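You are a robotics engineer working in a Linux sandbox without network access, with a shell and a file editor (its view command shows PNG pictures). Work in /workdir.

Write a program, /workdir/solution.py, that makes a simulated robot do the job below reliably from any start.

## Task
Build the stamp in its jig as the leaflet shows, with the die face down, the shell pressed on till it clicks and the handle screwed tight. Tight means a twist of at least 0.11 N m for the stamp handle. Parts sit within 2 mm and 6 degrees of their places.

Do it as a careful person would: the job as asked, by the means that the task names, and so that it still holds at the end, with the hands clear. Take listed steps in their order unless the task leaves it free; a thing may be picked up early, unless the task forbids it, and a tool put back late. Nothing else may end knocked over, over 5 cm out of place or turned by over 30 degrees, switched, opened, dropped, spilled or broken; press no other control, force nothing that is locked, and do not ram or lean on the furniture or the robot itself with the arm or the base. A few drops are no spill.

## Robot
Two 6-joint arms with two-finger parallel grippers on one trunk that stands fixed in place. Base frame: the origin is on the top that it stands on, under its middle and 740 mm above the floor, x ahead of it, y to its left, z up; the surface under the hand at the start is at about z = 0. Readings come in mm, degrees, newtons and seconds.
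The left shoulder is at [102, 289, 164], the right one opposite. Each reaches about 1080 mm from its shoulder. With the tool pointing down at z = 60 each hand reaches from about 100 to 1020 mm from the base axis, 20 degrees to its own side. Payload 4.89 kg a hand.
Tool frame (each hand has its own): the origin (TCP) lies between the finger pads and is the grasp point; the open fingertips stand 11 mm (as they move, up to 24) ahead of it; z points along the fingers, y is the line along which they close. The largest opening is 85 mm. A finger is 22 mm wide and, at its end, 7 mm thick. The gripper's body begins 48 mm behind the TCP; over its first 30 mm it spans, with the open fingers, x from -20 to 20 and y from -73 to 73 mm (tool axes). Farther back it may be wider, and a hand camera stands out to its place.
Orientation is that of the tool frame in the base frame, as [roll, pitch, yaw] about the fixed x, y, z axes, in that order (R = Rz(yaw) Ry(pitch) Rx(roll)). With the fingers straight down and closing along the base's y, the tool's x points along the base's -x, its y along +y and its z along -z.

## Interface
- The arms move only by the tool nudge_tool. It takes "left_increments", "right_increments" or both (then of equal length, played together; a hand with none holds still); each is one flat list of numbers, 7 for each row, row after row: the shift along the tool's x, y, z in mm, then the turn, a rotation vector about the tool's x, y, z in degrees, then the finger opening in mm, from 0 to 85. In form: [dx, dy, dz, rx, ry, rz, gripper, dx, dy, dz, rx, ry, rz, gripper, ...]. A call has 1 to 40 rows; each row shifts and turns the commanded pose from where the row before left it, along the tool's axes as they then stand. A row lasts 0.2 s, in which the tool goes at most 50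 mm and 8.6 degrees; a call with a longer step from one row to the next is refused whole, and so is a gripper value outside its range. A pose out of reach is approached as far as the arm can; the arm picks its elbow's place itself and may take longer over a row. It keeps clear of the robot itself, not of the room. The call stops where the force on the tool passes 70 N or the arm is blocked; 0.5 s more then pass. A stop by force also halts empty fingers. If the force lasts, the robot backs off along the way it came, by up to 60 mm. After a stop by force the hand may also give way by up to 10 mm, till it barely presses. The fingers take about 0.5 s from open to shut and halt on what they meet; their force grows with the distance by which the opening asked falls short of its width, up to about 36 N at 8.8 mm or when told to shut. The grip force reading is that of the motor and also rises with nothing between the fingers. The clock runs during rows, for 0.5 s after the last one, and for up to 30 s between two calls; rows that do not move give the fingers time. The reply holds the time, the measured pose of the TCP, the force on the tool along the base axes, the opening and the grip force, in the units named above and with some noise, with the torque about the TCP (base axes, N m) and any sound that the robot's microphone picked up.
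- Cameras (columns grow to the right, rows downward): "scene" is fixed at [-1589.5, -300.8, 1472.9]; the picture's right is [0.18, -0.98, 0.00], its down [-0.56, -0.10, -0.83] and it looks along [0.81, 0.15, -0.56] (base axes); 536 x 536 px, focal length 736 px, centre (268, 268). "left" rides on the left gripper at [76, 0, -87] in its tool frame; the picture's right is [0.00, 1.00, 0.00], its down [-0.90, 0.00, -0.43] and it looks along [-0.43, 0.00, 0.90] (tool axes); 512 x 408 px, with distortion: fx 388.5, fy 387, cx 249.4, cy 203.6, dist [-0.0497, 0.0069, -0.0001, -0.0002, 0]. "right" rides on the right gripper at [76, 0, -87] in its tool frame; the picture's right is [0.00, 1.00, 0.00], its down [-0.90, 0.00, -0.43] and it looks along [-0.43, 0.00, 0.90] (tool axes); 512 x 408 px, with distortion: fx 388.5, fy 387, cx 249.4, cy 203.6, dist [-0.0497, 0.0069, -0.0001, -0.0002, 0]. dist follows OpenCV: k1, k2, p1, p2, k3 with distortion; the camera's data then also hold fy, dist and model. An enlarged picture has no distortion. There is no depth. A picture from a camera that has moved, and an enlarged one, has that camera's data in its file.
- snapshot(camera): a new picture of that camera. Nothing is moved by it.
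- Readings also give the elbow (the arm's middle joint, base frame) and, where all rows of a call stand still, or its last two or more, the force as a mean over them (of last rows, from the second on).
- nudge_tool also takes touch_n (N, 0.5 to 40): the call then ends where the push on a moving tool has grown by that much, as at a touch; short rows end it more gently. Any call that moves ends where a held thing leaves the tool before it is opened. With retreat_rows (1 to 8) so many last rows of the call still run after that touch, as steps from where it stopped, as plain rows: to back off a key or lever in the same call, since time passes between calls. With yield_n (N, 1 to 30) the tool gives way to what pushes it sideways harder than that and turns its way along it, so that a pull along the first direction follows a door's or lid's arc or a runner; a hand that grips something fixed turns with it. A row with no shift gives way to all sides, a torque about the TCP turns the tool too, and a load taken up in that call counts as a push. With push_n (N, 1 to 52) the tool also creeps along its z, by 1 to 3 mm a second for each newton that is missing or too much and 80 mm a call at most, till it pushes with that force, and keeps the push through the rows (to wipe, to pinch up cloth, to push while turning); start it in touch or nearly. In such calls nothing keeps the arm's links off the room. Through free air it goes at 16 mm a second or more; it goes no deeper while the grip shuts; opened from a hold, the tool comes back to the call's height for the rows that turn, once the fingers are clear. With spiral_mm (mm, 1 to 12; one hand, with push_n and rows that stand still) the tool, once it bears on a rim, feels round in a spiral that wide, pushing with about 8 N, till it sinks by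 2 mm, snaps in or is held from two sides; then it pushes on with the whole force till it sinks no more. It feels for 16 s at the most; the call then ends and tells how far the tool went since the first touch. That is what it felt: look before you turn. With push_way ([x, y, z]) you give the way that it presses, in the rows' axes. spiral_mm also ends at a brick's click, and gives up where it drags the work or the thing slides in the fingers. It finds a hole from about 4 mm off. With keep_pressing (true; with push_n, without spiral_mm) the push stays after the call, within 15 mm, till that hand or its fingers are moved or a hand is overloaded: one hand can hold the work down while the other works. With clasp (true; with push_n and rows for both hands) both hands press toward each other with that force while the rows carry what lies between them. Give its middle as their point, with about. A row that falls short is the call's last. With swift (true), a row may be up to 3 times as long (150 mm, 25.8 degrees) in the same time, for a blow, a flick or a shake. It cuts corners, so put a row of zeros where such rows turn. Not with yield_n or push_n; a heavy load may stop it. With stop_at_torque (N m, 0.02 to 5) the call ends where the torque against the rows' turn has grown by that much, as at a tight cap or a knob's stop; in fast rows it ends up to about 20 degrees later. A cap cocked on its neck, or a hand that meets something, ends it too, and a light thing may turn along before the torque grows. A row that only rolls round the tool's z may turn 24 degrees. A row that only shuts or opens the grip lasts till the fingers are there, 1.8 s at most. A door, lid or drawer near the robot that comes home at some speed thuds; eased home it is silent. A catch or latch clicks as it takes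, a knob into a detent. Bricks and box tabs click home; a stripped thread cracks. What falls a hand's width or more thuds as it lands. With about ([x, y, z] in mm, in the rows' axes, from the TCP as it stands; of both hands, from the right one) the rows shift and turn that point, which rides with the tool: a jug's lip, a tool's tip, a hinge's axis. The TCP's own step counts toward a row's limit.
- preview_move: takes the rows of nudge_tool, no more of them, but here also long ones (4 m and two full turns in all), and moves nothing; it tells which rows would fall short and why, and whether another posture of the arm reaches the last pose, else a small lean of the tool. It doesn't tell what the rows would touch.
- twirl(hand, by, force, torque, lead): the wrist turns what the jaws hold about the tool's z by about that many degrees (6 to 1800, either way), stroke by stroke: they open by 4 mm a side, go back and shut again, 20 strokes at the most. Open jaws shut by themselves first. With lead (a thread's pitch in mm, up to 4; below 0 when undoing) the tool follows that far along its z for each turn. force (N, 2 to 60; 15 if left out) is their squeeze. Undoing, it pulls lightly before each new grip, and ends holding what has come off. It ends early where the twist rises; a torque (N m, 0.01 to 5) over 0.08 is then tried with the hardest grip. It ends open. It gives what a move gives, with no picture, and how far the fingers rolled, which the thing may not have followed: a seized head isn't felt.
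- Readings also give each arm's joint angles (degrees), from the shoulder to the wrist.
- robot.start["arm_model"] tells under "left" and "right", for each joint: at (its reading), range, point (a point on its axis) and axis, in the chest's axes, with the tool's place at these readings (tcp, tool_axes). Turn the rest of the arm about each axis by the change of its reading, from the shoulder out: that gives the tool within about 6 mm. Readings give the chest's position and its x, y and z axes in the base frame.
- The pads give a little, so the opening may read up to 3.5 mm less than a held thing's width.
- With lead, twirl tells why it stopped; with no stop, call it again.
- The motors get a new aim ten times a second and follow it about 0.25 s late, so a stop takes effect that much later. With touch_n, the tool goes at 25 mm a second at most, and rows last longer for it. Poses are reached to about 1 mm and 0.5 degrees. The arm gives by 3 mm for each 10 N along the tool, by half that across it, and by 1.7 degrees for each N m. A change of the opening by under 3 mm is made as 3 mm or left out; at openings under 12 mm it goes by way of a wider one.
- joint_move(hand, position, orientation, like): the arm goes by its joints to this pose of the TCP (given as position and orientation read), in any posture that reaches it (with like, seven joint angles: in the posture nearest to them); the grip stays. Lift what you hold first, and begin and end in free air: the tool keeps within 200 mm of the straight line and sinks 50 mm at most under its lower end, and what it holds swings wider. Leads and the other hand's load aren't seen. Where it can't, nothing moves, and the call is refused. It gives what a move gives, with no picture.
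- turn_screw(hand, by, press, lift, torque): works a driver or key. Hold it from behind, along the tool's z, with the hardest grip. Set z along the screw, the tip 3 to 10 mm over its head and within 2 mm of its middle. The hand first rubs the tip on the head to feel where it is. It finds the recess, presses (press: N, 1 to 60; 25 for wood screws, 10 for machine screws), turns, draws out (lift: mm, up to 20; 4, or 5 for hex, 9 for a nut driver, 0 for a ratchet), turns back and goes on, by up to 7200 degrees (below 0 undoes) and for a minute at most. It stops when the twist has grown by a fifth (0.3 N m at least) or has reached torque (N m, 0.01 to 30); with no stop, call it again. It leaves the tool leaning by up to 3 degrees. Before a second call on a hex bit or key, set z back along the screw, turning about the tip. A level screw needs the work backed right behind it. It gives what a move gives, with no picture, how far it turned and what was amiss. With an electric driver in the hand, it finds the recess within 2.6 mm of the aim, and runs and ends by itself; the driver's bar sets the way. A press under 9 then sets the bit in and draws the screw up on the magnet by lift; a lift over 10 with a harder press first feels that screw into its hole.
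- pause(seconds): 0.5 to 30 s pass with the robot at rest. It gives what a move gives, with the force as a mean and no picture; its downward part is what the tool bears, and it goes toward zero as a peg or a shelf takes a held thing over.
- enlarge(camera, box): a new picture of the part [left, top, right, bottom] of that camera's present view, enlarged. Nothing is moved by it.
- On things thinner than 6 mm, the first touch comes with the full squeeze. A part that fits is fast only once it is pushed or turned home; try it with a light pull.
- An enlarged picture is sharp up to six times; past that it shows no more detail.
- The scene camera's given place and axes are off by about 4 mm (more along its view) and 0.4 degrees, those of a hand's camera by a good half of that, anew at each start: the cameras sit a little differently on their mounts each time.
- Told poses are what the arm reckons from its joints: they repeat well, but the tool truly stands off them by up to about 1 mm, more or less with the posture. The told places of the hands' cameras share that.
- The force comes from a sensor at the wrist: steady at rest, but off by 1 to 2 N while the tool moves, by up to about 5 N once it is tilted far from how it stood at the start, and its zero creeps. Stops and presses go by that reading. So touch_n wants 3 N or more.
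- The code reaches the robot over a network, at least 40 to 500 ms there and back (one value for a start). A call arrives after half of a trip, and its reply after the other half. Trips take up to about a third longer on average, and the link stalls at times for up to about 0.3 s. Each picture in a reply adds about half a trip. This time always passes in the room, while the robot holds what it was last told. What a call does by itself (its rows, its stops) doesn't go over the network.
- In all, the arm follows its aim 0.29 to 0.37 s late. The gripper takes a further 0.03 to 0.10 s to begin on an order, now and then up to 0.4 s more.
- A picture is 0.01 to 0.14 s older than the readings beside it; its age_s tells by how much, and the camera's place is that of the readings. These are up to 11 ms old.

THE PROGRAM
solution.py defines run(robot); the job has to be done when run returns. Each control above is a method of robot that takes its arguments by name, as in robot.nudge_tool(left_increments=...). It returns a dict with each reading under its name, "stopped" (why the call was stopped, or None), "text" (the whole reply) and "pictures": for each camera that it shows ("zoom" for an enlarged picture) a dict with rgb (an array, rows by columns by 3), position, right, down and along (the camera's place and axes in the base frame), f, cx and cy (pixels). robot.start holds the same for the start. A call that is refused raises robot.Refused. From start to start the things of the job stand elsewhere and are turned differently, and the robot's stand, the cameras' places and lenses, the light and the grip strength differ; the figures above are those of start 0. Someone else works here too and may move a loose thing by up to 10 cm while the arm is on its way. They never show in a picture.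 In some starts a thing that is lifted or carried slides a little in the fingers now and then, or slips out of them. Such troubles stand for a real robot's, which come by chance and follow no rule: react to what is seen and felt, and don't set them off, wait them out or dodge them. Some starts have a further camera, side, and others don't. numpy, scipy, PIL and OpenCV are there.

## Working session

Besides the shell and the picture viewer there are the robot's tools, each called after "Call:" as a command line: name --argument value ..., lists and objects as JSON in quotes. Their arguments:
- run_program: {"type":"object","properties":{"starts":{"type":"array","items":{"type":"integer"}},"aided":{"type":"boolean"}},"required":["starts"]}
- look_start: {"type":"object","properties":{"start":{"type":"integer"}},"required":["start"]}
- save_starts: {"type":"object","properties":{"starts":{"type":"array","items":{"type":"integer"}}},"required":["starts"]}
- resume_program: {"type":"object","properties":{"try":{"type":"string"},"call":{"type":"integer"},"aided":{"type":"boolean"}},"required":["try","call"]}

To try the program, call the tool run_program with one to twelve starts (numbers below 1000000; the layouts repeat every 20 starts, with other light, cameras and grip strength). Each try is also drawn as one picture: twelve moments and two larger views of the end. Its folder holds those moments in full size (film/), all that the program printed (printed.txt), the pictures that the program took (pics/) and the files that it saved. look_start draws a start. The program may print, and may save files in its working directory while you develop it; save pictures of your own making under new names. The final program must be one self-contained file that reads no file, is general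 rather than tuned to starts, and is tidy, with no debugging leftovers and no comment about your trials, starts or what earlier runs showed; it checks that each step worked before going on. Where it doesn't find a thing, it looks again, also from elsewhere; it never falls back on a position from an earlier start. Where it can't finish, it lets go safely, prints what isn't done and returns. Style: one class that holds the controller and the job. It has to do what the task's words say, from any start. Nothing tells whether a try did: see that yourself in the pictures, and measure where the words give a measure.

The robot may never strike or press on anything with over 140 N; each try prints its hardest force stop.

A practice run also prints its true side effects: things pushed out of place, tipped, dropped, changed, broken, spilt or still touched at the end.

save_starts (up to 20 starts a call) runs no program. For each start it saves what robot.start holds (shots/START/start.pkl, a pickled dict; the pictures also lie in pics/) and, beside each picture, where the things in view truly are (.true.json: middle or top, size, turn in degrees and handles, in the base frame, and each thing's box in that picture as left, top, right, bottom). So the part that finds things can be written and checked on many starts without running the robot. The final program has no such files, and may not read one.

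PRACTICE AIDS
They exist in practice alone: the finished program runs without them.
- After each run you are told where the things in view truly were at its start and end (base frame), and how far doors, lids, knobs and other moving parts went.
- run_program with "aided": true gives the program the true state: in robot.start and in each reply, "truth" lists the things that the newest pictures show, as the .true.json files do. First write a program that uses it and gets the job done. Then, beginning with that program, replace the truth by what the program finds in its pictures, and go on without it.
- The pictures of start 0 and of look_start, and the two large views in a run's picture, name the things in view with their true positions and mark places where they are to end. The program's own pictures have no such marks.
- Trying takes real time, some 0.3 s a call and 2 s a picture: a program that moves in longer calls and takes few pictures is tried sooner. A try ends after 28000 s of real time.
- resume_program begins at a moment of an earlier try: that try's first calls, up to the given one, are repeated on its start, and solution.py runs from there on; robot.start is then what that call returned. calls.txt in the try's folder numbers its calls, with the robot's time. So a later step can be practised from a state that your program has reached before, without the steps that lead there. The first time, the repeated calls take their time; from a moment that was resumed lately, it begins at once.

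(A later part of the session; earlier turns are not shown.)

```bash
cd /workdir && cat solution.py | sed -n 1,520p
```

```text
"""Builds the stamp in its jig: frame, die, felt, shell and handle.

Lengths are in mm and angles in degrees. A stop of the tool is (x, y, z, yaw, pitch); at yaw 0 and
pitch 0 the fingers point down, close along y, and the hand's camera is on the robot's side.
"""
from itertools import product
from types import SimpleNamespace

import cv2
import numpy as np
from scipy.ndimage import gaussian_filter1d, maximum_filter1d, median_filter
from scipy.spatial import ConvexHull
from scipy.spatial.transform import Rotation
from scipy.stats import qmc

X, Y, Z = np.eye(3)
SIDE = {"left": 1, "right": -1}
OTHER = {"left": "right", "right": "left"}
STILL = (0,) * 6
TRIES = 12           # for each part
HUB = 110            # height of the tool between jobs
COLLAR = 28          # top of the frame's collar in the jig
STUD = 46            # top of the shell's stud in the jig
PITCH = 1.25         # of the handle's thread
TWIST = 0.17         # N m
SLANT = 35           # pitch of the tool before it tips a thing over,
TIPPED = -50         # and after
LOW, HIGH = -3, 2    # how far from its height a seated part may be felt
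JAM = 1.6            # a part that is borne this much too high has met a rim
MAST = 80            # room to leave round the axis of the robot's mast
AHEAD = 140          # so far beyond the jig, the hand has to mind the leaflet

# In the jig, the heights of each part's underside as it is put in and of its top, and the opening to feel for that top;
# the grips in order of preference, as (turn from the long side, width, height of the fingertips).
PARTS = {
    "frame": SimpleNamespace(seat=12, top=COLLAR, feel=46, grips=((90, 54.2, 9.3), (0, 38, 2.5))),
    "die": SimpleNamespace(seat=12, top=22, feel=16, grips=((90, 48, 4.3), (0, 28, 4.3))),
    "felt": SimpleNamespace(seat=22, top=31, feel=24, grips=((90, 48, 3.5), (0, 28, 3.5))),
    "shell": SimpleNamespace(seat=20.2, top=37.5, feel=30, grips=((90, 60, 5), (0, 40, 5))),
    "handle": SimpleNamespace(seat=43.1, top=94.4, feel=4, grips=((0, 30, 35), (90, 30, 35))),
}
STANDS = np.array([(0, 0, 0), (60, 420, 0), (60, -420, 0)])    # the robot's mast and its arms' feet
SHAPES = {"handle": ("lying handle", "handle")}

# Views of the table as (x, y towards the other arm, z, pitch).
SURVEY = ((302, 0, 359, -25), (302, 190, 359, -25), (302, -190, 359, -25), (300, -120, 330, -5),
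          (300, 120, 330, -5), (340, 300, 330, -10), (210, 0, 350, -30), (210, -130, 340, -35),
          (220, 150, 340, -35), (380, -300, 330, -10), (380, 60, 350, -25), (380, 200, 340, -15),
          (380, -100, 340, -15), (380, -210, 340, -15), (360, -350, 330, -5), (380, -390, 340, -15))


class StampBuilder:
    def __init__(self, robot):
        self.robot = robot
        self.state = robot.start
        self.hand = "right"
        self.opening = dict.fromkeys(SIDE, 85.0)
        self.swing = dict.fromkeys(SIDE)
        self.cameras = {hand: self.mounting(hand) for hand in SIDE}
        self.models = self.make_models()
        self.spread = qmc.Sobol(6, seed=0).random(4096) * 2 - 1
        self.dice = np.random.default_rng(0)
        self.todo = list(PARTS)
        self.things = {}
        self.jigs = {}
        self.slack = np.zeros(3)
        self.held = None
        self.left_at = None
        self.missed = []
        self.heard = ""

    # Geometry

    @staticmethod
    def turn(axis, degrees):
        return Rotation.from_euler(axis, degrees, degrees=True).as_matrix()

    @staticmethod
    def heading(axes):
        return np.degrees(np.arctan2(-axes[0, 1], axes[1, 1]))

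    @staticmethod
    def fold(degrees, period=180):
        return (degrees + period / 2) % period - period / 2

    @staticmethod
    def tip(opening):
        """How far the fingertips stand ahead of the tool's origin."""
        return np.sqrt(57 ** 2 - (opening / 2 - 6) ** 2) - 33

    @staticmethod
    def thing(shape, place, axes):
        return SimpleNamespace(shape=shape, place=np.array(place, float), axes=axes)

    @staticmethod
    def block(x, y, z):
        return np.array(list(product(x, y, z)), float)

    @staticmethod
    def mirrored(*pieces):
        return [np.array(piece) * (a, b, 1) for piece in pieces for a in (1, -1) for b in (1, -1)]

    def attitude(self, yaw, pitch=0):
        return self.turn("z", yaw) @ self.turn("y", 180 - pitch)

    def make_models(self):
        """Each thing on z = 0 with its long side along x: its convex solids, its colour, the least score
        of a sighting, lines drawn on it, more corners that take up room, and the colour in the middle
        of its top (1) or underside (-1) that tells the two apart."""
        def slab(length, width, *z):
            return self.block((-length / 2, length / 2), (-width / 2, width / 2), z)

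        def ring(radius, z, count=20):
            angles = np.linspace(0, 2 * np.pi, count + 1)
            return np.c_[radius * np.cos(angles), radius * np.sin(angles), np.full(count + 1, z)]

        def model(solids, cue=None, least=1, lines=(), more=(), up=Z, badge=None):
            return SimpleNamespace(solids=solids, cue=cue, least=least, lines=lines, up=up, badge=badge,
                                   corners=np.vstack([*solids, *more]))

        rings = [ring(*step) for step in ((11.8, 0), (12.1, 10), (9.2, 15), (9.3, 24), (14.5, 34.6),
                                          (15.5, 47), (14.1, 52.4), (12.2, 55))]
        handle = [np.r_[low, high] for low, high in zip(rings, rings[1:])]
        frame = self.mirrored(
            self.block((24.4, 29), (0, 19), (0, 7.3)), self.block((0, 29), (14.4, 19), (0, 7.3)),
            self.block((22.15, 25), (0, 15), (0, 3)), self.block((0, 25), (12.15, 15), (0, 3)),
            self.block((24.4, 27.1), (0, 17.1), (7, 15.5)), self.block((11.1, 27.1), (14.4, 17.1), (7, 15.5)))
        jig = self.mirrored(
            [(0, 41.7, 11.7), (57.7, 41.7, 11.7), (57.7, 0, 11.7)],
            [(31.3, 0, 18), (31.3, 26.5, 18), (36.4, 26.5, 18), (36.4, 0, 18)],
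            [(29.4, 21.4, 18), (13.2, 21.4, 18), (13.2, 26.5, 18), (29.4, 26.5, 18)],
            ring(3.6, 12.3, 10) + (49.2, 33.1, 0))
        lying = self.turn("y", 85)
        return {
            "jig": model([], "light", 0.55, jig, [slab(116, 84, 0, 12)]),
            "walls": model([slab(73, 53, 12, 18)]),
            "frame": model(frame, "black", 0.7),
            "die": model([slab(47.9, 27.9, 3.2, 9.7)], "grey", 0.82, more=[slab(44, 24, 0)], badge=("red", -1)),
            "felt": model([slab(47.9, 27.8, 0.4, 8.7)], "red", 0.86),
            "shell": model([np.r_[slab(60, 40, 0, 13.7), slab(57.8, 37.6, 17.5)]], "red", 0.72,
                           [ring(12.1, 19)], [ring(4, 26.7)], badge=("gold", 1)),
            "handle": model(handle, "red", 0.78),
            "lying handle": model([(s - 43 * Z) @ lying.T + 15 * Z for s in handle], "red", 0.76, up=lying @ Z),
        }

    def solids(self, thing):
        return [solid @ thing.axes.T + thing.place for solid in self.models[thing.shape].solids]

    def corners(self, thing):
        return self.models[thing.shape].corners @ thing.axes.T + thing.place

    def middle(self, thing):
        corners = self.models[thing.shape].corners
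        return thing.axes @ (corners.min(0) + corners.max(0)) / 2 + thing.place

    def up(self, thing):
        return thing.axes @ self.models[thing.shape].up

    def ready(self, thing):
        """Whether a part stands upright on the table."""
        return self.up(thing)[2] > 0.93 and thing.place[2] < 4

    def stood(self, name, thing):
        """A part as it stands once it has settled upright on the table."""
        return self.thing(name, self.middle(thing) * (1, 1, 0), self.turn("z", self.heading(thing.axes)))

    def skin(self, shape):
        """Points spread evenly over a model's surface, and their normals."""
        hulls = [ConvexHull(solid) for solid in self.models[shape].solids]
        corners = np.vstack([hull.points[hull.simplices] for hull in hulls])
        areas = np.linalg.norm(np.cross(corners[:, 1] - corners[:, 0], corners[:, 2] - corners[:, 0]), axis=1)
        share, a, b = self.spread[:, :3].T / 2 + 0.5
        index = np.searchsorted(np.cumsum(areas) / areas.sum(), share)
        points = np.einsum("cp,pck->pk", [1 - a ** 0.5, a ** 0.5 * (1 - b), a ** 0.5 * b], corners[index])
        normals = np.vstack([hull.equations[:, :3] for hull in hulls])[index]
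        beyond = np.c_[points + 0.2 * normals, np.ones(len(points))]
        outer = np.all([(beyond @ hull.equations.T).max(1) > 0 for hull in hulls], 0)
        return points[outer], normals[outer]

    def gaps(self, points):
        """For each known thing, how far the points are outside its footprint."""
        sides = [ConvexHull(self.corners(thing)[:, :2]).equations for thing in self.things.values()]
        return np.array([(points[:, :2] @ side[:, :2].T + side[:, 2]).max(1) for side in sides])

    def floor(self, points, margin):
        """The height of the tallest known thing within a margin of each point."""
        tops = [self.corners(thing)[:, 2].max() for thing in self.things.values()]
        return ((self.gaps(points) < margin).T * tops).max(1)

    # Arms

    def read(self, name, hand=None):
        return np.array(self.state[f"{hand or self.hand}_{name}"], float)

    def tool(self, hand=None):
        return self.read("position", hand), self.turn("xyz", self.read("orientation", hand))

    def here(self, hand=None):
        """The tool's present stop, its yaw counted as far as the wrist is wound."""
        (place, axes), joints = self.tool(hand), self.read("joint angles", hand)
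        wound = SIDE[hand or self.hand] * (joints[-1] - joints[0])
        return np.r_[place, wound + self.fold(self.heading(axes) - wound, 360),
                     np.degrees(np.arctan2(-axes[2, 0], -axes[2, 2]))]

    def call(self, control, **arguments):
        self.state = getattr(self.robot, control)(**arguments)
        self.heard += str(self.state.get("heard") or "")
        return self.state

    def route(self, stops, hand, step, arc):
        (place, axes), last, rows = self.tool(hand), self.here(hand), []
        for stop in np.array(stops, float):
            count = int(max(np.linalg.norm((stop - last)[:3]) / step, np.linalg.norm((stop - last)[3:]) / arc)) + 1
            for point in np.linspace(last, stop, count + 1)[1:]:
                aim = self.attitude(*point[3:])
                roll = Rotation.from_matrix(axes.T @ aim).as_rotvec(degrees=True)
                rows.append([*(point[:3] - place) @ axes, *roll])
                place, axes = point[:3], aim
            last = stop
        return rows

    def increments(self, rows, hand):
        return {f"{hand}_increments": [float(v) for row in rows for v in (*row, self.opening[hand])]}

    def play(self, rows, hand=None, **options):
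        """Runs the rows; false if they were stopped."""
        for first in range(0, len(rows), 40):
            self.call("nudge_tool", **self.increments(rows[first:first + 40], hand or self.hand), **options)
            if self.state["stopped"]:
                return False
        return True

    def move(self, *stops, hand=None, step=45):
        """Goes along the stops; false if the tool did not get to the last."""
        going = self.play(self.route(stops, hand, step, 7.5) + [STILL] * 2, hand)
        return going and np.abs(self.here(hand) - stops[-1]).max() < 8

    def reaches(self, *stops):
        rows = self.route(stops, self.hand, 300, 60)
        return self.robot.preview_move(**self.increments(rows, self.hand))["text"].startswith("every row")

    def crowding(self, place, yaw):
        """How far the tool or its camera comes into the room round the mast."""
        camera = place[:2] + (self.attitude(yaw) @ self.cameras[self.hand]["position"])[:2]
        return max(0, MAST - np.hypot(*place[:2]), MAST - np.hypot(*camera))

    def shift(self, way, step=20, **options):
        count = int(np.linalg.norm(way) / step) + 1
        return self.play([[*way @ self.tool()[1] / count, 0, 0, 0]] * count + [STILL] * 2, **options)

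    def to_height(self, z, step=20, **options):
        return self.shift((z - self.here()[2]) * Z, step, **options)

    def rise(self, z=HUB):
        for _ in range(2):
            if self.here()[2] < z - 2:
                self.to_height(z)

    def settle(self, stop):
        """Brings the tool closely to a stop; the arm answers small corrections only after a detour."""
        for _ in range(8):
            miss = np.array(stop) - self.here()
            if np.linalg.norm(miss[:2]) < 0.4 and abs(miss[3]) < 0.5:
                break
            aim = self.here() + miss * (0.6 if np.abs(miss).max() < 1 else 1)
            if not self.move(aim + (2, 2, 2, 1, 0), aim):
                return False
        return True

    def grip(self, opening):
        self.opening[self.hand] = float(np.clip(opening, 0, 85))
        self.play([STILL] * 4)

    def swing_to(self, hand, swing):
        """Folds an arm up over its shoulder, turned outwards by swing; None brings it back to work."""
        def folded(angle):
            x, y, _ = self.turn("z", angle) @ (220 - max(0, angle - 90), -127, 0) + (60, 420, 0)
            return x, SIDE[hand] * y, 670, SIDE[hand] * angle, 0

        start, gate = self.swing[hand], (400, SIDE[hand] * 420, 600, 0, 0)
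        if start == swing:
            return
        stops = [folded(angle) for angle in np.linspace(start or 0, swing or 0, 6)]
        if start is None:
            stops = [(*self.here(hand)[:2], 400, 0, 0), gate] + stops
        if swing is None:
            stops += [gate, (320, 0, 350, 0, 0)]
        if not self.move(*stops, hand=hand):
            raise RuntimeError(f"the {hand} arm was stopped on its way")
        self.swing[hand] = swing

    def use(self, hand, swing=90):
        self.rise()
        self.swing_to(OTHER[hand], swing)
        self.swing_to(hand, None)
        self.hand = hand
        if hand not in self.jigs:
            self.calibrate()

    # Pictures

    def mounting(self, hand):
        picture, (place, axes) = self.robot.start["pictures"][hand], self.tool(hand)
        return dict(picture, position=(np.array(picture["position"]) - place) @ axes,
                    axes=np.array([picture[key] for key in ("right", "down", "along")]) @ axes)

    def view(self, centre=None, half=50):
        """A picture from the working hand: whole, or enlarged to half this size round a point."""
        camera, (place, axes) = self.cameras[self.hand], self.tool()
        pose = dict(position=place + axes @ camera["position"], axes=camera["axes"] @ axes.T,
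                    tool=(place, axes), opening=self.read("grip_width"))
        if centre is None:
            return dict(self.robot.snapshot(camera=self.hand)["pictures"][self.hand], **pose)
        middle = self.project(dict(camera, **pose), centre)
        size = half * camera["f"] / np.linalg.norm(centre - pose["position"])
        box = np.clip(np.r_[middle - size, middle + size], 0, camera["rgb"].shape[1::-1] * 2)
        return dict(self.robot.enlarge(camera=self.hand, box=box.astype(int).tolist())["pictures"]["zoom"], **pose)

    @staticmethod
    def project(view, points):
        local = (points - view["position"]) @ view["axes"].T
        flat = local[..., :2] / np.maximum(local[..., 2:], 10)
        k1, k2 = view.get("dist", (0, 0))[:2]
        square = np.minimum((flat ** 2).sum(-1, keepdims=True), 2)
        flat = flat * (1 + k1 * square + k2 * square ** 2)
        return flat * (view["f"], view.get("fy", view["f"])) + (view["cx"], view["cy"])

    @staticmethod
    def sample(image, pixels):
        return cv2.remap(image, np.float32(pixels), None, cv2.INTER_LINEAR, borderMode=cv2.BORDER_REPLICATE)

    @staticmethod
    def cue(view, name):
        """An image in which things of one colour stand out by more than 1, whatever the light."""
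        weights = {"red": (3.3, -1.65, -1.65), "black": (-1.1, -1.1, -1.1), "grey": (-7.5, -7.5, 11.25),
                   "blue": (-12.5, -12.5, 25), "gold": (0, 1.2, -1.2), "light": (4, 4, 4)}[name]
        return np.log(np.float32(view["rgb"]) + 10) @ np.float32(weights)

    def cover(self, view, solids):
        mask = np.zeros(view["rgb"].shape[:2], np.float32)
        for solid in solids:
            cv2.fillConvexPoly(mask, cv2.convexHull(np.int32(self.project(view, solid) * 16)), 1, shift=4)
        return mask

    def hidden(self, view, screens=()):
        """Where the picture's border, the fingers or further solids are in the way."""
        (place, axes), y, z = view["tool"], view["opening"] / 2, self.tip(view["opening"])
        finger = (self.block((-12, 12), (y - 1, y + 9), (z + 1, z - 38)),
                  np.r_[self.block((-14, 14), (y + 2, y + 13), [z - 14]),
                        self.block((-20, 20), (y, y + 36), (z - 42, z - 55))])
        mask = self.cover(view, [s * (1, side, 1) @ axes.T + place for s in finger for side in (1, -1)] + list(screens))
        mask[[0, -1]] = mask[:, [0, -1]] = 1
        return mask

    def outline(self, view, shape, place, axes):
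        """Points on a model's silhouette and lines: in space, in the picture, their normals, which is which."""
        model = self.models[shape]
        solids = [solid @ axes.T + place for solid in model.solids]
        hulls = [s[cv2.convexHull(np.float32(self.project(view, s)), returnPoints=False)[:, 0]] for s in solids]
        lines = [np.r_[hull, hull[:1]] for hull in hulls] + [line @ axes.T + place for line in model.lines]
        starts, ways = np.vstack([line[:-1] for line in lines]), np.vstack([np.diff(line, axis=0) for line in lines])
        lengths = np.linalg.norm(ways, axis=1)
        ends = np.cumsum(lengths)
        marks = np.arange(0.5, ends[-1], 2)
        index = np.searchsorted(ends, marks)
        points = starts[index] + ways[index] * (1 - (ends[index] - marks) / lengths[index])[:, None]
        pixels = self.project(view, points)
        along = self.project(view, points + 0.01 * ways[index]) - pixels
        normals = along[:, ::-1] * (1, -1) / (np.linalg.norm(along, axis=1, keepdims=True) + 1e-9)
        rim = index < sum(map(len, hulls))
        outer = ~rim | (self.sample(self.cover(view, solids), [pixels + 2 * normals])[0] < 0.5)
        return points[outer], pixels[outer], normals[outer], rim[outer]

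    def agreement(self, view, thing, screens, twists, blur):
        """For each small twist of a model, how much of its outline lies on edges; and how much is in sight."""
        image = view["likeness"] * 3 if "likeness" in view else self.cue(view, self.models[thing.shape].cue)
        marks = self.outline(view, thing.shape, thing.place, thing.axes)
        seen = self.sample(self.hidden(view, screens), [marks[1]])[0] == 0
        if seen.sum() < 12:
            return np.zeros(len(twists)), 0
        points, pixels, normals, rim = (mark[seen] for mark in marks)
        moves = np.eye(6)[:, None, :3] + np.cross(np.eye(6)[:, None, 3:], points - thing.place)
        slopes = ((self.project(view, points + 0.001 * moves) - pixels) * normals).sum(-1) / 0.001
        offsets = np.rint(2 * twists @ slopes).astype(int)
        scale = view["f"] / np.linalg.norm(thing.place - view["position"])
        span, sigma = np.abs(offsets).max() + int(6 * scale) + 4, 2 * max(blur * scale, 0.8)
        profiles = self.sample(image, pixels[:, None] + np.arange(-span, span + 1)[:, None] / 2 * normals[:, None])
        edges = -2.5 * sigma * gaussian_filter1d(profiles, sigma, order=1)
        edges = np.where(rim[:, None], np.maximum(edges, 0), np.abs(edges))
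        edges /= np.maximum(edges.max(1, keepdims=True), 1)
        return edges[np.arange(len(edges)), offsets + span].mean(1), seen.mean()

    def fit(self, views, guess, shifts, turns=(), screens=()):
        """Lays a model on the pictures' edges, within the given shifts and turns of a guess."""
        freedom = np.array([np.r_[s, 0, 0, 0] for s in shifts] + [np.r_[0, 0, 0, np.radians(t)] for t in turns])
        thing = SimpleNamespace(**vars(guess))
        for size, blur in ((1, 1), (0.35, 0.6), (0.12, 0.4), (0.05, 0.3)):
            twists = size * self.spread[:16 * 4 ** len(freedom), :len(freedom)] @ freedom
            scores, seen = zip(*(self.agreement(view, thing, screens, twists, blur) for view in views))
            scores = np.average(scores, 0, np.add(seen, 1e-6))
            twist = np.average(twists, 0, np.exp((scores - scores.max()) / 0.005))
            thing.place, thing.axes = thing.place + twist[:3], Rotation.from_rotvec(twist[3:]).as_matrix() @ thing.axes
        thing.score, thing.seen = scores.max(), np.mean(seen)
        return thing

    def spot(self, view, shape):
        """The places on the table where a picture shows a model."""
        model = self.models[shape]
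        solids = model.solids or [np.vstack(model.lines)]
        image = self.cue(view, "blue" if shape == "jig" else model.cue)
        ground = median_filter(cv2.resize(image, None, fx=1 / 12, fy=1 / 12, interpolation=cv2.INTER_AREA), 15)
        image = cv2.GaussianBlur(image - cv2.resize(ground, image.shape[::-1]), (0, 0), 1)
        image = np.clip(image, 0, 3) * (1 - self.hidden(view))
        cells = np.moveaxis(np.mgrid[-30:630:3, -480:480:3, 0:1][..., 0], 0, -1).astype(float)
        plan = self.sample(image, self.project(view, cells + np.vstack(solids)[:, 2].max() / 2 * Z))
        above = dict(position=3000 * Z, axes=np.array([Y, X, -Z]), f=1000, cx=27, cy=27, rgb=np.zeros((55, 55)))
        yaws = range(0, {"lying handle": 360, "handle": 1}.get(shape, 180), 10)
        matches = []
        for yaw in yaws:
            inside = self.cover(above, [solid @ self.turn("z", yaw).T for solid in solids])
            around = cv2.dilate(inside, np.ones((7, 7))) - inside
            matches.append(cv2.filter2D(plan, -1, inside / inside.sum() - around / around.sum()))
        best, found = np.max(matches, 0), []
        for _ in range(4):
            cell = np.unravel_index(best.argmax(), best.shape)
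            if best[cell] < 0.8:
                break
            yaw = yaws[np.argmax([match[cell] for match in matches])]
            guess = self.thing(shape, cells[cell], self.turn("z", yaw))
            found.append(self.fit([view], guess, (7 * X, 7 * Y), [12 * Z]))
            best[np.linalg.norm(cells - cells[cell], axis=-1) < 40] = 0
        return [thing for thing in found if thing.score > model.least and thing.seen > 0.7]

    def search(self, names):
        """Looks from one place after another till two views agree on each thing, which a print can't fake."""
        self.things = {name: thing for name, thing in self.things.items() if name not in names}
        sightings = []
        self.rise()
        self.grip(85)
        for x, y, z, pitch in SURVEY:
            missing = [name for name in names if name not in self.things]
            stop = (x, -SIDE[self.hand] * y, z, 0, pitch)
            if not missing or not self.reaches(stop):
                continue
            self.move(stop)
            view, earlier = self.view(), list(sightings)
            for name in missing:
                found = [thing for shape in SHAPES.get(name, [name]) for thing in self.spot(view, shape)]
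                sightings += found
                for thing in sorted(found, key=lambda thing: thing.score):
                    if any(old.shape == thing.shape and np.linalg.norm(old.place - thing.place) < 7 for old in earlier):
                        self.things[name] = thing
        self.move((320, 0, 300, 0, 0))

    def find(self, name, near):
        """Where a part is: as remembered, or else near where something went wrong, or else anywhere."""
        thing = self.things.pop(name, None)
        if near is not None:
            thing = self.locate(name, near)
        if thing:
            return thing
        fallen = []
        for hand in (self.hand, OTHER[self.hand]):
            self.use(hand)
            self.search(self.todo)
            if name in self.things:
                thing = self.things.pop(name)
                return near is not None and self.locate(name, thing.place) or thing
            for centre in (self.left_at, self.site(0)):
                thing = centre is not None and self.locate(name, centre)
                if thing and thing.score > 0.5:
                    return thing
                if thing:
                    fallen.append(thing)
        if not fallen:
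            raise RuntimeError(f"the {name} is nowhere to be seen")
        return max(fallen, key=lambda thing: thing.score)

    def calibrate(self):
        """Sees the jig from four sides, which gives its place and the error of the camera's mount."""
        built = [solid for name in self.built() for solid in self.solids(self.things[name])]
        for _ in range(3):
            if "jig" not in self.things:
                self.search(["jig"])
            if "jig" not in self.things:
                continue
            place, axes, error = self.things["jig"].place.copy(), self.things["jig"].axes, np.zeros(3)
            self.grip(85)
            views = []
            for yaw in (90, 0, -90, -180):
                self.move((*place[:2], 100, SIDE[self.hand] * yaw, 0))
                views.append(self.view(place, 72))
            system = np.vstack([np.c_[X, Y, -view["tool"][1]] for view in views])
            for shifts in ((10 * X, 10 * Y), (4 * X, 4 * Y, 6 * Z), (2 * X, 2 * Y, 3 * Z), (2 * X, 2 * Y)):
                fits = [self.fit([dict(view, position=view["position"] + view["tool"][1] @ error)],
                                 self.thing("jig", place, axes), shifts, [2 * Z], built) for view in views]
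                measured = np.concatenate([fit.place for fit in fits])
                solution = np.linalg.lstsq(system, measured, rcond=None)[0]
                place[:2], error = solution[:2], error + solution[2:]
                axes = Rotation.from_matrix([fit.axes for fit in fits]).mean().as_matrix()
            if np.abs(system @ solution - measured).max() < 1 and np.mean([fit.score for fit in fits]) > 0.45:
                self.cameras[self.hand]["position"] += error
                self.jigs[self.hand] = np.r_[place[:2], self.heading(axes)]
                self.things.update({name: self.thing(name, place, axes) for name in ("jig", "walls")})
                return
            del self.things["jig"]
        raise RuntimeError("the jig could not be made out")

    def likeness(self, view, shape):
        """How much each pixel looks like a part, from 0 to 1; a half where that can't be told."""
        def taken(colour):
            solids = [solid for thing in self.things.values() if self.models[thing.shape].cue == colour
                      for solid in self.solids(thing)]
            return cv2.dilate(self.cover(view, solids), np.ones((5, 5)))

        cues = [self.cue(view, name) for name in ("red", "black", "blue")]
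        red, dark, blue = (cv2.GaussianBlur(cue - np.median(cue), (0, 0), 1) for cue in cues)
        if shape == "frame":
            image = np.clip(np.minimum((dark - 2) / 1.5, 2 - red), 0, 1)
        elif shape == "die":
```

```bash
cd /workdir && cat solution.py | sed -n 520,1020p
```

```text
        elif shape == "die":
            image = np.clip(np.min([(blue + 1.5 * dark - 3.8) / 1.2, blue - 0.8, 2 - red], 0), 0, 1)
            image *= 1 - taken("black") * np.clip(dark - 2.8, 0, 0.6)
            printed = cv2.dilate(red, np.ones((7, 7))) > 0.6
            image = np.where(printed, cv2.morphologyEx(image, cv2.MORPH_CLOSE, np.ones((21, 21))), image)
        else:
            image = np.clip(red / 2, 0, 1) * (1 - taken("red") / 2)
        return np.where(self.hidden(view) > 0, np.float32(0.5), image)

    def enclose(self, views, shape, centre):
        """The pose near a centre in which a model's silhouettes hold most of the likeness."""
        def blurred(size):
            images = [cv2.blur(view["likeness"], (size, size)) for view in views]
            return [np.pad(image[1:-1, 1:-1], 1, constant_values=0.2) - 0.5 for image in images]

        cells = np.moveaxis(np.mgrid[-110:110:4, -110:110:4, 4:72:4], 0, -1).reshape(55, -1, 3) + np.r_[centre[:2], 0]
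        fill = [self.sample(image, self.project(view, cells)) for view, image in zip(views, blurred(15))]
        clear = np.linalg.norm((cells[..., None, :] - STANDS)[..., :2], axis=-1).min(-1) > 85
        chances = (np.exp(12 * np.mean(fill, 0, float)) * clear).ravel()
        places = self.dice.choice(cells.reshape(-1, 3), 4000, p=chances / chances.sum())
        level_or_not = np.tile([(0, 0, 1, 1), (1, 1, 1, 1)], (2000, 1))
        turns = Rotation.from_quat(self.dice.normal(size=(4000, 4)) * level_or_not)
        (points, normals), images = self.skin(shape), blurred(3)
        for size in np.geomspace(7, 1, 10):
            count, back = int(130 + 300 / size), np.swapaxes(turns.as_matrix(), 1, 2)
            spots, faces = (points[:count] - points.mean(0)) @ back + places[:, None], normals[:count] @ back
            scores = 0.05 * np.minimum(spots[..., 2].min(1), 0)
            for view, image in zip(views, images):
                rays = view["position"] - places
                shown = np.abs(np.einsum("npk,nk->np", faces, rays / np.linalg.norm(rays, axis=1)[:, None]))
                scores += (shown * self.sample(image, self.project(view, spots))).mean(1)
            parents = np.repeat(np.argsort(-scores)[:50], 12)
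            steps = self.dice.normal(0, size, (600, 6)) * np.tile(np.linspace(0, 1, 12), 50)[:, None]
            places, turns = places[parents] + steps[:, :3], Rotation.from_rotvec(steps[:, 3:] / 18) * turns[parents]
        return self.thing(shape, places[0] - turns[0].apply(points.mean(0)), turns[0].as_matrix())

    def facing(self, view, thing):
        """1 if the face that a view shows of a part is the one that its pose says, -1 if not, else 0."""
        model, ray = self.models[thing.shape], view["position"] - thing.place
        slope = thing.axes[:, 2] @ ray / np.linalg.norm(ray)
        if not model.badge or abs(slope) < 0.4:
            return 0
        height = np.vstack(model.solids)[:, 2].max() * (slope > 0)
        pixels = self.project(view, self.block(range(-8, 9), range(-4, 5), [height]) @ thing.axes.T + thing.place)
        if self.sample(self.hidden(view), [pixels]).any():
            return 0
        image = self.cue(view, model.badge[0])
        shown = self.sample(image, [pixels]).mean() - np.median(image) > 0.45
        return 1 if shown == (slope * model.badge[1] > 0) else -1

    def locate(self, name, centre):
        """Finds a part near a centre in whatever pose it has fallen; None if it isn't there."""
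        self.rise()
        self.opening[self.hand] = 85
        views, yaws = [], (-115, -60, 0, 60, 115)
        if centre[0] > self.site(0)[0] + AHEAD:
            yaws = (-80, -40, 0, 40, 80)
        elif np.hypot(*centre[:2]) < 2.5 * MAST:
            yaws += (170,)
        for yaw in yaws:
            stop = np.r_[centre[:2] + 60 * self.attitude(yaw)[:2, 0], 130, yaw, 0]
            if self.crowding(stop, yaw) < 15 and self.reaches(stop) and self.move(stop):
                views.append(self.view())
        return self.pose(views, name, centre) if len(views) > 2 else None

    def pose(self, views, name, centre):
        """The pose that agrees best with the views, tried either way up; a poor match is sought anew."""
        views = [dict(view, likeness=self.likeness(view, name)) for view in views]
        guesses = []
        for _ in range(3):
            found = self.enclose(views, name, centre)
            over = found.axes * (1, -1, -1)
            for guess in found, self.thing(name, found.place + (found.axes - over) @ self.skin(name)[0].mean(0), over):
                for size in (1, 0.6):
                    guess = self.fit(views, guess, 4 * size * np.eye(3), 9 * size * np.eye(3))
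                guesses.append(guess)
            if max(guess.score for guess in guesses) > 0.5:
                break
        thing = max(guesses, key=lambda guess: guess.score + guess.axes[2, 2] / 25
                    + np.mean([self.facing(view, guess) for view in views]) / 2)
        if self.ready(thing):
            vars(thing).update(vars(self.stood(name, thing)))
        return thing if thing.score > 0.35 else None

    # Handling

    def site(self, z, turn=0):
        """The stop over the stamp's middle, with the tool turned so far from its long side."""
        x, y, yaw = self.jigs[self.hand] + self.slack
        return np.array([x, y, z, self.fold(yaw + turn), 0])

    def free_spot(self):
        """A stop on the bare table, with room across it for the hand to lean."""
        side = SIDE[self.hand]
        spots = self.block(np.arange(140, 380, 20), np.arange(-240, 241, 20), [0])
        room = np.min([self.gaps(spots + y * Y).min(0) + abs(y) / 4 for y in range(-120, 121, 40)], 0)
        costs = np.linalg.norm(spots - (200, -80 * side, 0), axis=1) - 20 * np.minimum(room, 58)
        stops = [np.r_[spot, 90 * side, 0] for spot in spots[np.argsort(costs)[:40]]]
        ways = np.array([(0, 0, HUB, -180, 0), (0, 0, 30, -180, 0), (0, -40, HUB, 0, SLANT), (0, -40, 50, 0, SLANT),
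                         (0, 40, 40, 0, TIPPED)]) * (1, side, 1, side, 1)
        return next((stop for stop in stops if self.reaches(*stop + ways)), stops[0])

    def under_fingers(self, place, yaw, width, spare):
        across = np.outer((1, -1), width / 2 + np.linspace(0, spare / 2 + 8, 5)).ravel()
        return self.block(np.linspace(-11, 11, 5), across, [0]) @ self.turn("z", yaw).T + place

    def proper_grips(self, thing):
        """The grips on an upright part with which it goes into the jig."""
        for (rank, (turn, width, tips)), spare in product(enumerate(PARTS[thing.shape].grips), (16, 8)):
            yaw = self.heading(thing.axes) + turn
            room = self.gaps(self.under_fingers(thing.place, yaw, width, spare)).min()
            if room > 1:
                yield thing.place + tips * Z, yaw, width, spare, rank - 3 * min(room, 5)

    def rough_grips(self, thing):
        """The grips on a part that lies anyhow; the more of it comes between the pads, the better."""
        points, up = self.skin(thing.shape)[0] @ thing.axes.T + thing.place, self.up(thing)
        ways = [(np.cross(Z, up), 0)]
        if abs(up[2]) > 0.7:
            ways = [(way, 8 * abs(way[2])) for way in thing.axes.T[:2]] + [(np.cross(Z, up), 15)]
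        for (way, cost), offset, spare in product(ways, (0, -8, 8, -16, 16), (16, 8)):
            yaw = np.degrees(np.arctan2(-way[0], way[1]))
            axes = self.turn("z", yaw)
            across = points @ axes[:, 1]
            widest = np.mean([points[side > side.max() - 3].mean(0) for side in (across, -across)], 0)
            place = widest * (1, 1, 0) + offset * axes[:, 0]
            _, y, z = ((points - place) @ axes)[np.abs((points - place) @ axes[:, 0]) < 11].T
            if len(y) < 50:
                continue
            place += (y.min() + y.max()) / 2 * axes[:, 1]
            faces = z[y < y.min() + 3], z[y > y.max() - 3]
            floor = self.floor(self.under_fingers(place, yaw, np.ptp(y), spare), 1).max()
            tips = max(floor + 1.5, min(face.min() for face in faces) + 1, min(face.max() for face in faces) - 17)
            area = min(np.sum(face > tips) for face in faces)
            if area > 10:
                yield place + tips * Z, yaw, np.ptp(y), spare, cost + abs(offset) / 8 - 4 * np.log(area)

    def drawback(self, place, yaw):
        """What speaks against any grip: a wound wrist, the mast close by, and having just missed with it."""
        misses = sum(np.abs(np.r_[place[:2], yaw] - missed).max() < 8 for missed in self.missed)
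        return abs(yaw) / 120 + self.crowding(place, yaw) / 5 + 4 * misses

    def grips(self, thing, about=None):
        """The ways to take a thing from above, the best first; with about, those near that yaw."""
        proper = list(self.proper_grips(thing)) if self.ready(thing) else []
        found = [SimpleNamespace(place=place, yaw=turned, width=width, opening=width + spare, proper=bool(proper),
                                 cost=cost - spare / 4 + self.drawback(place, turned))
                 for place, yaw, width, spare, cost in proper or self.rough_grips(thing)
                 for turned in self.fold(yaw) + np.array([0, -180, 180])
                 if abs(turned) < 200 and (about is None or abs(turned - about) < 45)]
        return sorted(found, key=lambda grip: grip.cost)

    def choose_grip(self, thing):
        """The best grip that an arm reaches; changes arms where the present one can't."""
        grips = self.grips(thing)[:16]
        if not grips:
            return None
        far = "right" if thing.place[1] > 0 else "left"
        first = OTHER[far] if thing.place[0] > self.site(0)[0] + AHEAD else self.hand
        for hand, swing in ((first, self.swing[OTHER[first]] or 90), (OTHER[first], 90), (far, -30), (far, 120)):
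            self.use(hand, swing)
            self.move(self.site(HUB, 90))
            for grip in grips:
                low = grip.place[2] + self.tip(grip.width)
                if self.reaches(*((*grip.place[:2], z, grip.yaw, 0) for z in (HUB, low))):
                    return grip
        raise RuntimeError(f"the {thing.shape} is out of reach")

    def look_at(self, thing, yaw):
        """Measures a thing on the table from just above it; None if it isn't there, or not that way up."""
        middle = self.middle(thing)
        self.opening[self.hand] = 85
        self.move((*middle[:2], HUB, yaw, 0), (*middle[:2], 80 + middle[2], yaw, 0))
        view = self.view(middle, 55)
        thing = self.fit([view], thing, (10 * X, 10 * Y), [15 * Z])
        filled = thing.shape == "frame" and self.built()
        return thing if thing.score > (0.45 if filled else 0.65) and self.facing(view, thing) >= 0 else None

    def holding(self):
        return self.opening[self.hand] + 3 < self.read("grip_width") < self.held.width + 2

    def seize(self, thing, grip, stop):
        """Comes down along the fingers to a stop, shuts them on a thing and notes where it sits in them."""
        way = 35 * self.attitude(*stop[3:])[:, 2]
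        self.opening[self.hand] = min(grip.opening, 85)
        if not (self.move(stop - np.r_[way, 0, 0]) and self.shift(stop[:3] - self.here()[:3], 4, touch_n=6)):
            return False
        self.grip(grip.width - 10)
        place, axes = self.tool()
        self.held = self.thing(thing.shape, (thing.place - place) @ axes * (1, 0, 1), axes.T @ thing.axes)
        self.held.width, self.held.proper, self.held.origin = grip.width, grip.proper, self.here()
        if not self.holding():
            self.release()
        return self.held is not None

    def release(self):
        """Opens the fingers, and tells how the thing lay in them."""
        (place, axes), held = self.tool(), self.held
        self.grip(held.width + 18)
        self.held, self.left_at = None, place
        return self.thing(held.shape, place + axes @ held.place, axes @ held.axes)

    def pick(self, thing):
        """Takes a thing from above."""
        grip = chosen = self.choose_grip(thing)
        if not chosen:
            return False
        if self.ready(thing) or thing.shape == "lying handle":
            thing = self.look_at(thing, grip.yaw)
            grip = thing and next(iter(self.grips(thing, grip.yaw)), None)
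        else:
            self.move((*grip.place[:2], HUB, grip.yaw, 0))
        if grip and self.seize(thing, grip, np.r_[grip.place + self.tip(grip.width) * Z, grip.yaw, 0]):
            return True
        self.missed.append(np.r_[chosen.place[:2], chosen.yaw])
        return False

    def hang(self, stop):
        """How far the held thing and the fingertips reach below the tool's origin at a stop."""
        points = np.r_[self.corners(self.held), self.block((-11, 11), [0], [self.tip(self.held.width)])]
        return -(points @ self.attitude(*stop[3:])[2]).min()

    def carry(self, stop):
        """Takes the held thing over a stop, keeping it just clear of what lies below; false if it was lost."""
        start = self.here()
        span = np.abs(stop - start)
        stops = np.linspace(start, stop, int(max(np.hypot(*span[:2]) / 24, np.hypot(*span[3:]) / 7)) + 2)
        unseen = STUD if set(self.todo[1:]) - set(self.things) else 6
        floor = maximum_filter1d(np.maximum(self.floor(stops, 50), unseen), 3)
        stops[:, 2] = floor + 8 + [self.hang(point) for point in stops]
        stops[:2, 2] = np.maximum(stops[:2, 2], start[2] + 8)
        if self.to_height(stops[0, 2], 10) and self.move(*stops[1:]) and self.holding():
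            return True
        if self.holding():
            self.rise(self.held.origin[2] + STUD + 8)
            self.move(np.r_[self.held.origin[:2], self.here()[2], self.held.origin[3:]])
            self.set_down()
        else:
            self.release()
            self.left_at[:2] -= (self.left_at - start[:3])[:2] * min(0.5, 40 / (np.hypot(*span[:2]) + 1))
        return False

    def set_down(self):
        """Lowers the held thing till it is borne, and lets go."""
        low = self.hang(self.here())
        for _ in range(2):
            if self.here()[2] > low + 3:
                self.to_height(low - 4, 2, touch_n=4)
        return self.release()

    def tip_over(self, thing):
        """Takes a thing on the free spot at a slant and turns it upright, or from its back onto its side."""
        yaw, tilt = 90 * SIDE[self.hand], np.degrees(np.arccos(max(self.up(thing)[2], -1)))
        pitch = max(TIPPED, SLANT + 90 - tilt) if tilt > 125 else TIPPED
        self.rise()
        if thing.shape == "lying handle":
            thing = self.look_at(self.thing(thing.shape, thing.place * (1, 1, 0), thing.axes), yaw)
        grip = thing and next(iter(self.grips(thing, yaw)), None)
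        if not grip:
            return None
        pads = np.r_[grip.place[:2], max(grip.place[2] + 8, 13.5)]
        stop = np.r_[pads - (self.tip(grip.width) - 7) * self.attitude(grip.yaw, SLANT)[:, 2], grip.yaw, SLANT]
        self.move((*stop[:2], HUB, *stop[3:]))
        if not (self.seize(thing, grip, stop) and self.carry(np.r_[pads, yaw, pitch])):
            return None
        thing = self.set_down()
        self.grip(grip.width + 30)
        self.shift(-45 * self.tool()[1][:, 2])
        self.move((*self.here()[:2], HUB + 15, yaw, pitch + 15), (*pads[:2], HUB + 15, yaw / 2, 0))
        return thing

    def put_right(self, name):
        """Lays the held part on a free spot, and tips it there unless its top is up."""
        stop = self.free_spot()
        if (self.attitude(stop[3]) @ self.up(self.held))[1] * SIDE[self.hand] > 0:
            stop[3] *= -1
        thing = self.set_down() if self.carry(stop) else None
        for _ in range(2):
            if thing and self.up(thing)[2] < 0.7:
                thing = self.tip_over(thing)
        if thing and name == "handle":
            self.things[name] = self.stood(name, thing)

    # The job

    def built(self):
        return [name for name in PARTS if name not in self.todo]

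    def home(self, name):
        """A part as it is to lie in the jig."""
        x, y, yaw = self.jigs[self.hand]
        return self.thing(name, (x, y, PARTS[name].seat), self.turn("z", yaw))

    def probe(self, name):
        """Feels with both fingertips how much higher a part stands in the jig than it should."""
        part = PARTS[name]
        level = part.top + self.tip(part.feel)
        self.opening[self.hand] = part.feel
        self.move(self.site(level + max(STUD + 8 - part.top, 12), 90))
        self.to_height(level + 2 * LOW, 2, touch_n=5)
        return self.here()[2] - level

    def tamp(self):
        """With the fingertips on a part, presses it down and rubs it to and fro, which slides it off a ledge."""
        rows = [(*0.9 * sign * axis, 0, 0, 0) for axis in (X, Y) for sign in np.repeat((1, -1, -1, 1), 4)]
        self.shift(-3 * Z, 1)
        self.play([STILL] * 4 + rows + [STILL] * 2, push_n=5)

    def seated(self, name):
        """Checks by sight and by touch that a part lies in its place."""
        self.rise(95)
        self.opening[self.hand] = 85
        self.move(self.site(100, 90))
        if name != "die":
            (x, y, yaw), thing = self.jigs[self.hand], self.home(name)
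            walls = self.mirrored(self.block((29.4, 36.4), (0, 26.5), (12, 18)),
                                  self.block((13, 30), (19.4, 26.5), (12, 18)))
            seen = self.fit([self.view(self.middle(thing))], thing, (5 * X, 5 * Y), [8 * Z],
                            [wall @ thing.axes.T + (x, y, 0) for wall in walls])
            slack = np.r_[seen.place[:2] - (x, y), self.fold(self.heading(seen.axes) - yaw)]
            if seen.score < (0.4 if name == "felt" else 0.65) or np.linalg.norm(slack[:2]) > 2 or abs(slack[2]) > 3:
                return False
            if name != "felt":
                self.slack = slack
        excess = self.probe(name)
        for _ in range(3):
            if 1.3 < excess < 10:
                self.tamp()
                excess = self.probe(name)
        return LOW < excess < HIGH and (name != "shell" or self.click(name))

    def click(self, name):
        """With the fingertips on a part, presses harder step by step till the shell is heard to snap."""
        idle, level = self.read("contact_force")[2], self.here()[2]
        while self.heard.rfind("snap") <= self.heard.rfind("pop"):
            if self.read("contact_force")[2] - idle > 45 or self.here()[2] < level - 5:
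                raise RuntimeError("the shell did not click")
            self.shift(-2 * Z, 1)
        self.rise(level + 15)
        if not LOW < self.probe(name) < HIGH:
            raise RuntimeError(f"the {name} does not sit at its height")
        return True

    def roll(self, step, count, **options):
        """Turns the held handle about the stud, following the thread."""
        place, axes = self.tool()
        about = (self.site(place[2])[:3] - place) @ axes
        rows = [[0, 0, PITCH * step / 360, 0, 0, step]] * count + [STILL] * 3
        return self.play(rows, about=about.tolist(), **options)

    def twist(self):
        return np.mean([self.call("pause", seconds=0.5)[f"{self.hand}_ft_torque"][2] for _ in range(5)])

    def tighten(self):
        """Takes the handle and turns it in small steps till the wrist feels the twist; false if it turns freely."""
        idle = self.twist()
        self.grip(20)
        for step in range(24):
            self.roll(2, 1)
            twist = self.twist() - idle
            if twist > TWIST or step > 2 and twist < 0.04:
                break
        return twist > TWIST

    def screw(self):
        """Turns the held handle home in half turns, and tightens it; false if it fell off."""
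        start = np.r_[self.site(self.here()[2])[:3], 90, 0]
        for _ in range(16):
            self.shift(-1.5 * Z)
            free = self.roll(6, round((self.here()[3] + 90) / 6), stop_at_torque=0.08)
            start[2] -= PITCH * (start[3] - self.here()[3]) / 360
            self.grip(46)
            self.move(start)
            self.settle(start)
            if not free and self.tighten():
                self.release()
                self.rise(start[2] + 30)
                self.probe("handle")
                return self.click("handle")
            self.grip(20)
            if not self.holding():
                self.release()
                return False
        raise RuntimeError("the handle did not screw down tight")

    def retake(self):
        """Takes hold of a handle that is felt to stand on the stud."""
        part = PARTS["handle"]
        _, width, tips = part.grips[0]
        stop = np.r_[self.site(part.seat + tips + self.tip(width))[:3], 90, 0]
        self.rise(stop[2] + 35)
        if not HIGH < self.probe("handle") < 9:
            return False
        self.rise(stop[2] + 35)
        grip = SimpleNamespace(width=width, opening=width + 16, proper=True)
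        return self.seize(self.thing("handle", self.site(part.seat)[:3], np.eye(3)), grip, stop)

    def insert(self, name):
        """Lowers the held part into its place and keeps hold of it; where it stays jammed, it is put back,
        unless the shell has snapped on, for then the whole stamp could come along."""
        stop, origin = self.site(0, 0 if abs(self.held.axes[0, 0]) > 0.7 else 90), self.held.origin
        if name == "handle":
            stop[3] = 90
        elif abs(stop[3]) > 80 and stop[3] * origin[3] < 0:
            stop[3] += np.copysign(180, origin[3])
        stop[:2] -= (self.attitude(stop[3]) @ self.held.place)[:2]
        if name in ("die", "felt"):
            rest = goal = COLLAR + 0.7 + self.tip(self.held.width)
        else:
            rest = origin[2] + PARTS[name].seat
            goal = rest - 2
        if not self.carry(stop):
            return
        stop[2] = self.here()[2]
        if self.settle(stop):
            self.to_height(goal, 2, touch_n=5)
            if self.holding() and self.here()[2] > rest + JAM:
                self.play([STILL] * 3, push_n=8, spiral_mm=3)
        jammed = self.here()[2] > rest + (5 if name in ("frame", "shell") else JAM)
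        if not self.holding():
            self.release()
        elif jammed and "snap" not in self.heard and self.carry(origin):
            self.set_down()

    def mend(self):
        """Checks what is built; a frame that was dislodged goes back into the jig with what lies in it."""
        if not self.seated(self.built()[-1]):
            self.todo.insert(0, "frame")
            self.slack = np.zeros(3)
            self.install("frame", self.site(0)[:3])

    def install(self, name, near=None):
        """Works on a part, as it is found to lie, till it is in its place."""
        top = self.built()[-1] if name == "frame" and self.built() else name
        for attempt in range(TRIES):
            thing = self.find(name, near)
            if attempt and name in ("die", "felt", "shell") and self.ready(thing):
                self.things[name] = thing
                self.mend()
                thing = self.things.pop(name, thing)
            self.left_at = self.middle(thing)
            picked = self.pick(thing)
            if picked and self.held.proper:
                self.insert(name)
            elif picked:
                self.put_right(name)
            if self.held and name != "handle":
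                self.release()
            at_jig = np.hypot(*(self.left_at - self.site(0)[:3])[:2]) < 45
            if name == "handle":
                done = (self.held or at_jig and self.retake()) and self.screw()
            else:
                done = at_jig and self.seated(top)
            if done:
                self.things[name] = self.home(name)
                self.todo.remove(name)
                return
            near = self.left_at if name not in self.things and (picked or near is None) else None
        raise RuntimeError(f"the {name} would not go into its place")

    def build(self):
        try:
            for hand in SIDE:
                self.move((*self.here(hand)[:2], 400, 0, 0), hand=hand)
            self.use("right")
            for name in PARTS:
                self.install(name)
            print("The stamp is built.")
        except (RuntimeError, self.robot.Refused) as trouble:
            print(f"Not done: {', '.join(self.todo)} ({trouble}).")
            if self.held:
                self.set_down()
        self.rise(200)


def run(robot):
    StampBuilder(robot).build()
```

```bash
cd /workdir && ls runs/063_start21000 && sed -n 1,12p runs/063_start21000/calls.txt | cut -c1-220; echo; for d in runs/063_* runs/064_*; do echo "== $d $(grep -ciE 'thud|left the|slip|slid' $d/calls.txt)"; done; cat sheet.py; python sheet.py /tmp/s063.png runs/063_*; python sheet.py /tmp/s064.png runs/064_*
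```

```text
calls.txt
film
film.png
pics
printed.txt
solution.py
1 1.9 s nudge_tool
2 3.8 s nudge_tool
3 10.7 s nudge_tool
4 12.5 s nudge_tool
5 12.9 s preview_move
6 15.7 s nudge_tool
7 16.1 s snapshot
8 17.5 s preview_move
9 20.0 s nudge_tool
10 20.3 s snapshot
11 23.7 s nudge_tool
12 25.6 s nudge_tool

== runs/063_start21000 0
== runs/063_start21001 0
== runs/063_start21002 0
== runs/063_start21003 0
== runs/063_start21004 0
== runs/063_start21005 0
== runs/063_start21006 0
== runs/063_start21007 0
== runs/063_start21008 0
== runs/063_start21009 0
== runs/063_start21010 0
== runs/063_start21011 0
== runs/064_start21012 0
== runs/064_start21013 0
== runs/064_start21014 0
== runs/064_start21015 0
== runs/064_start21016 0
== runs/064_start21017 0
== runs/064_start21018 0
== runs/064_start21019 0
== runs/064_start31003 0
== runs/064_start41011 0
== runs/064_start51015 0
== runs/064_start61007 0
import sys, glob, cv2, numpy as np, os
rows=[]
for d in sys.argv[2:]:
    fs=sorted(glob.glob(d+'/pics/*_zoom.png'))[4:]
    ims=[cv2.resize(cv2.imread(f),(100,100),interpolation=cv2.INTER_AREA) for f in fs]
    for im,f in zip(ims,fs): cv2.putText(im,os.path.basename(f)[:3],(2,96),0,.4,(0,255,255),1)
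    lab=np.zeros((100,50,3),np.uint8); cv2.putText(lab,d.split('start')[1],(0,55),0,.5,(255,255,255),1)
    rows.append(np.hstack([lab]+ims+[np.zeros((100,100,3),np.uint8)]*(18-len(ims))))
cv2.imwrite(sys.argv[1],np.vstack(rows))
```

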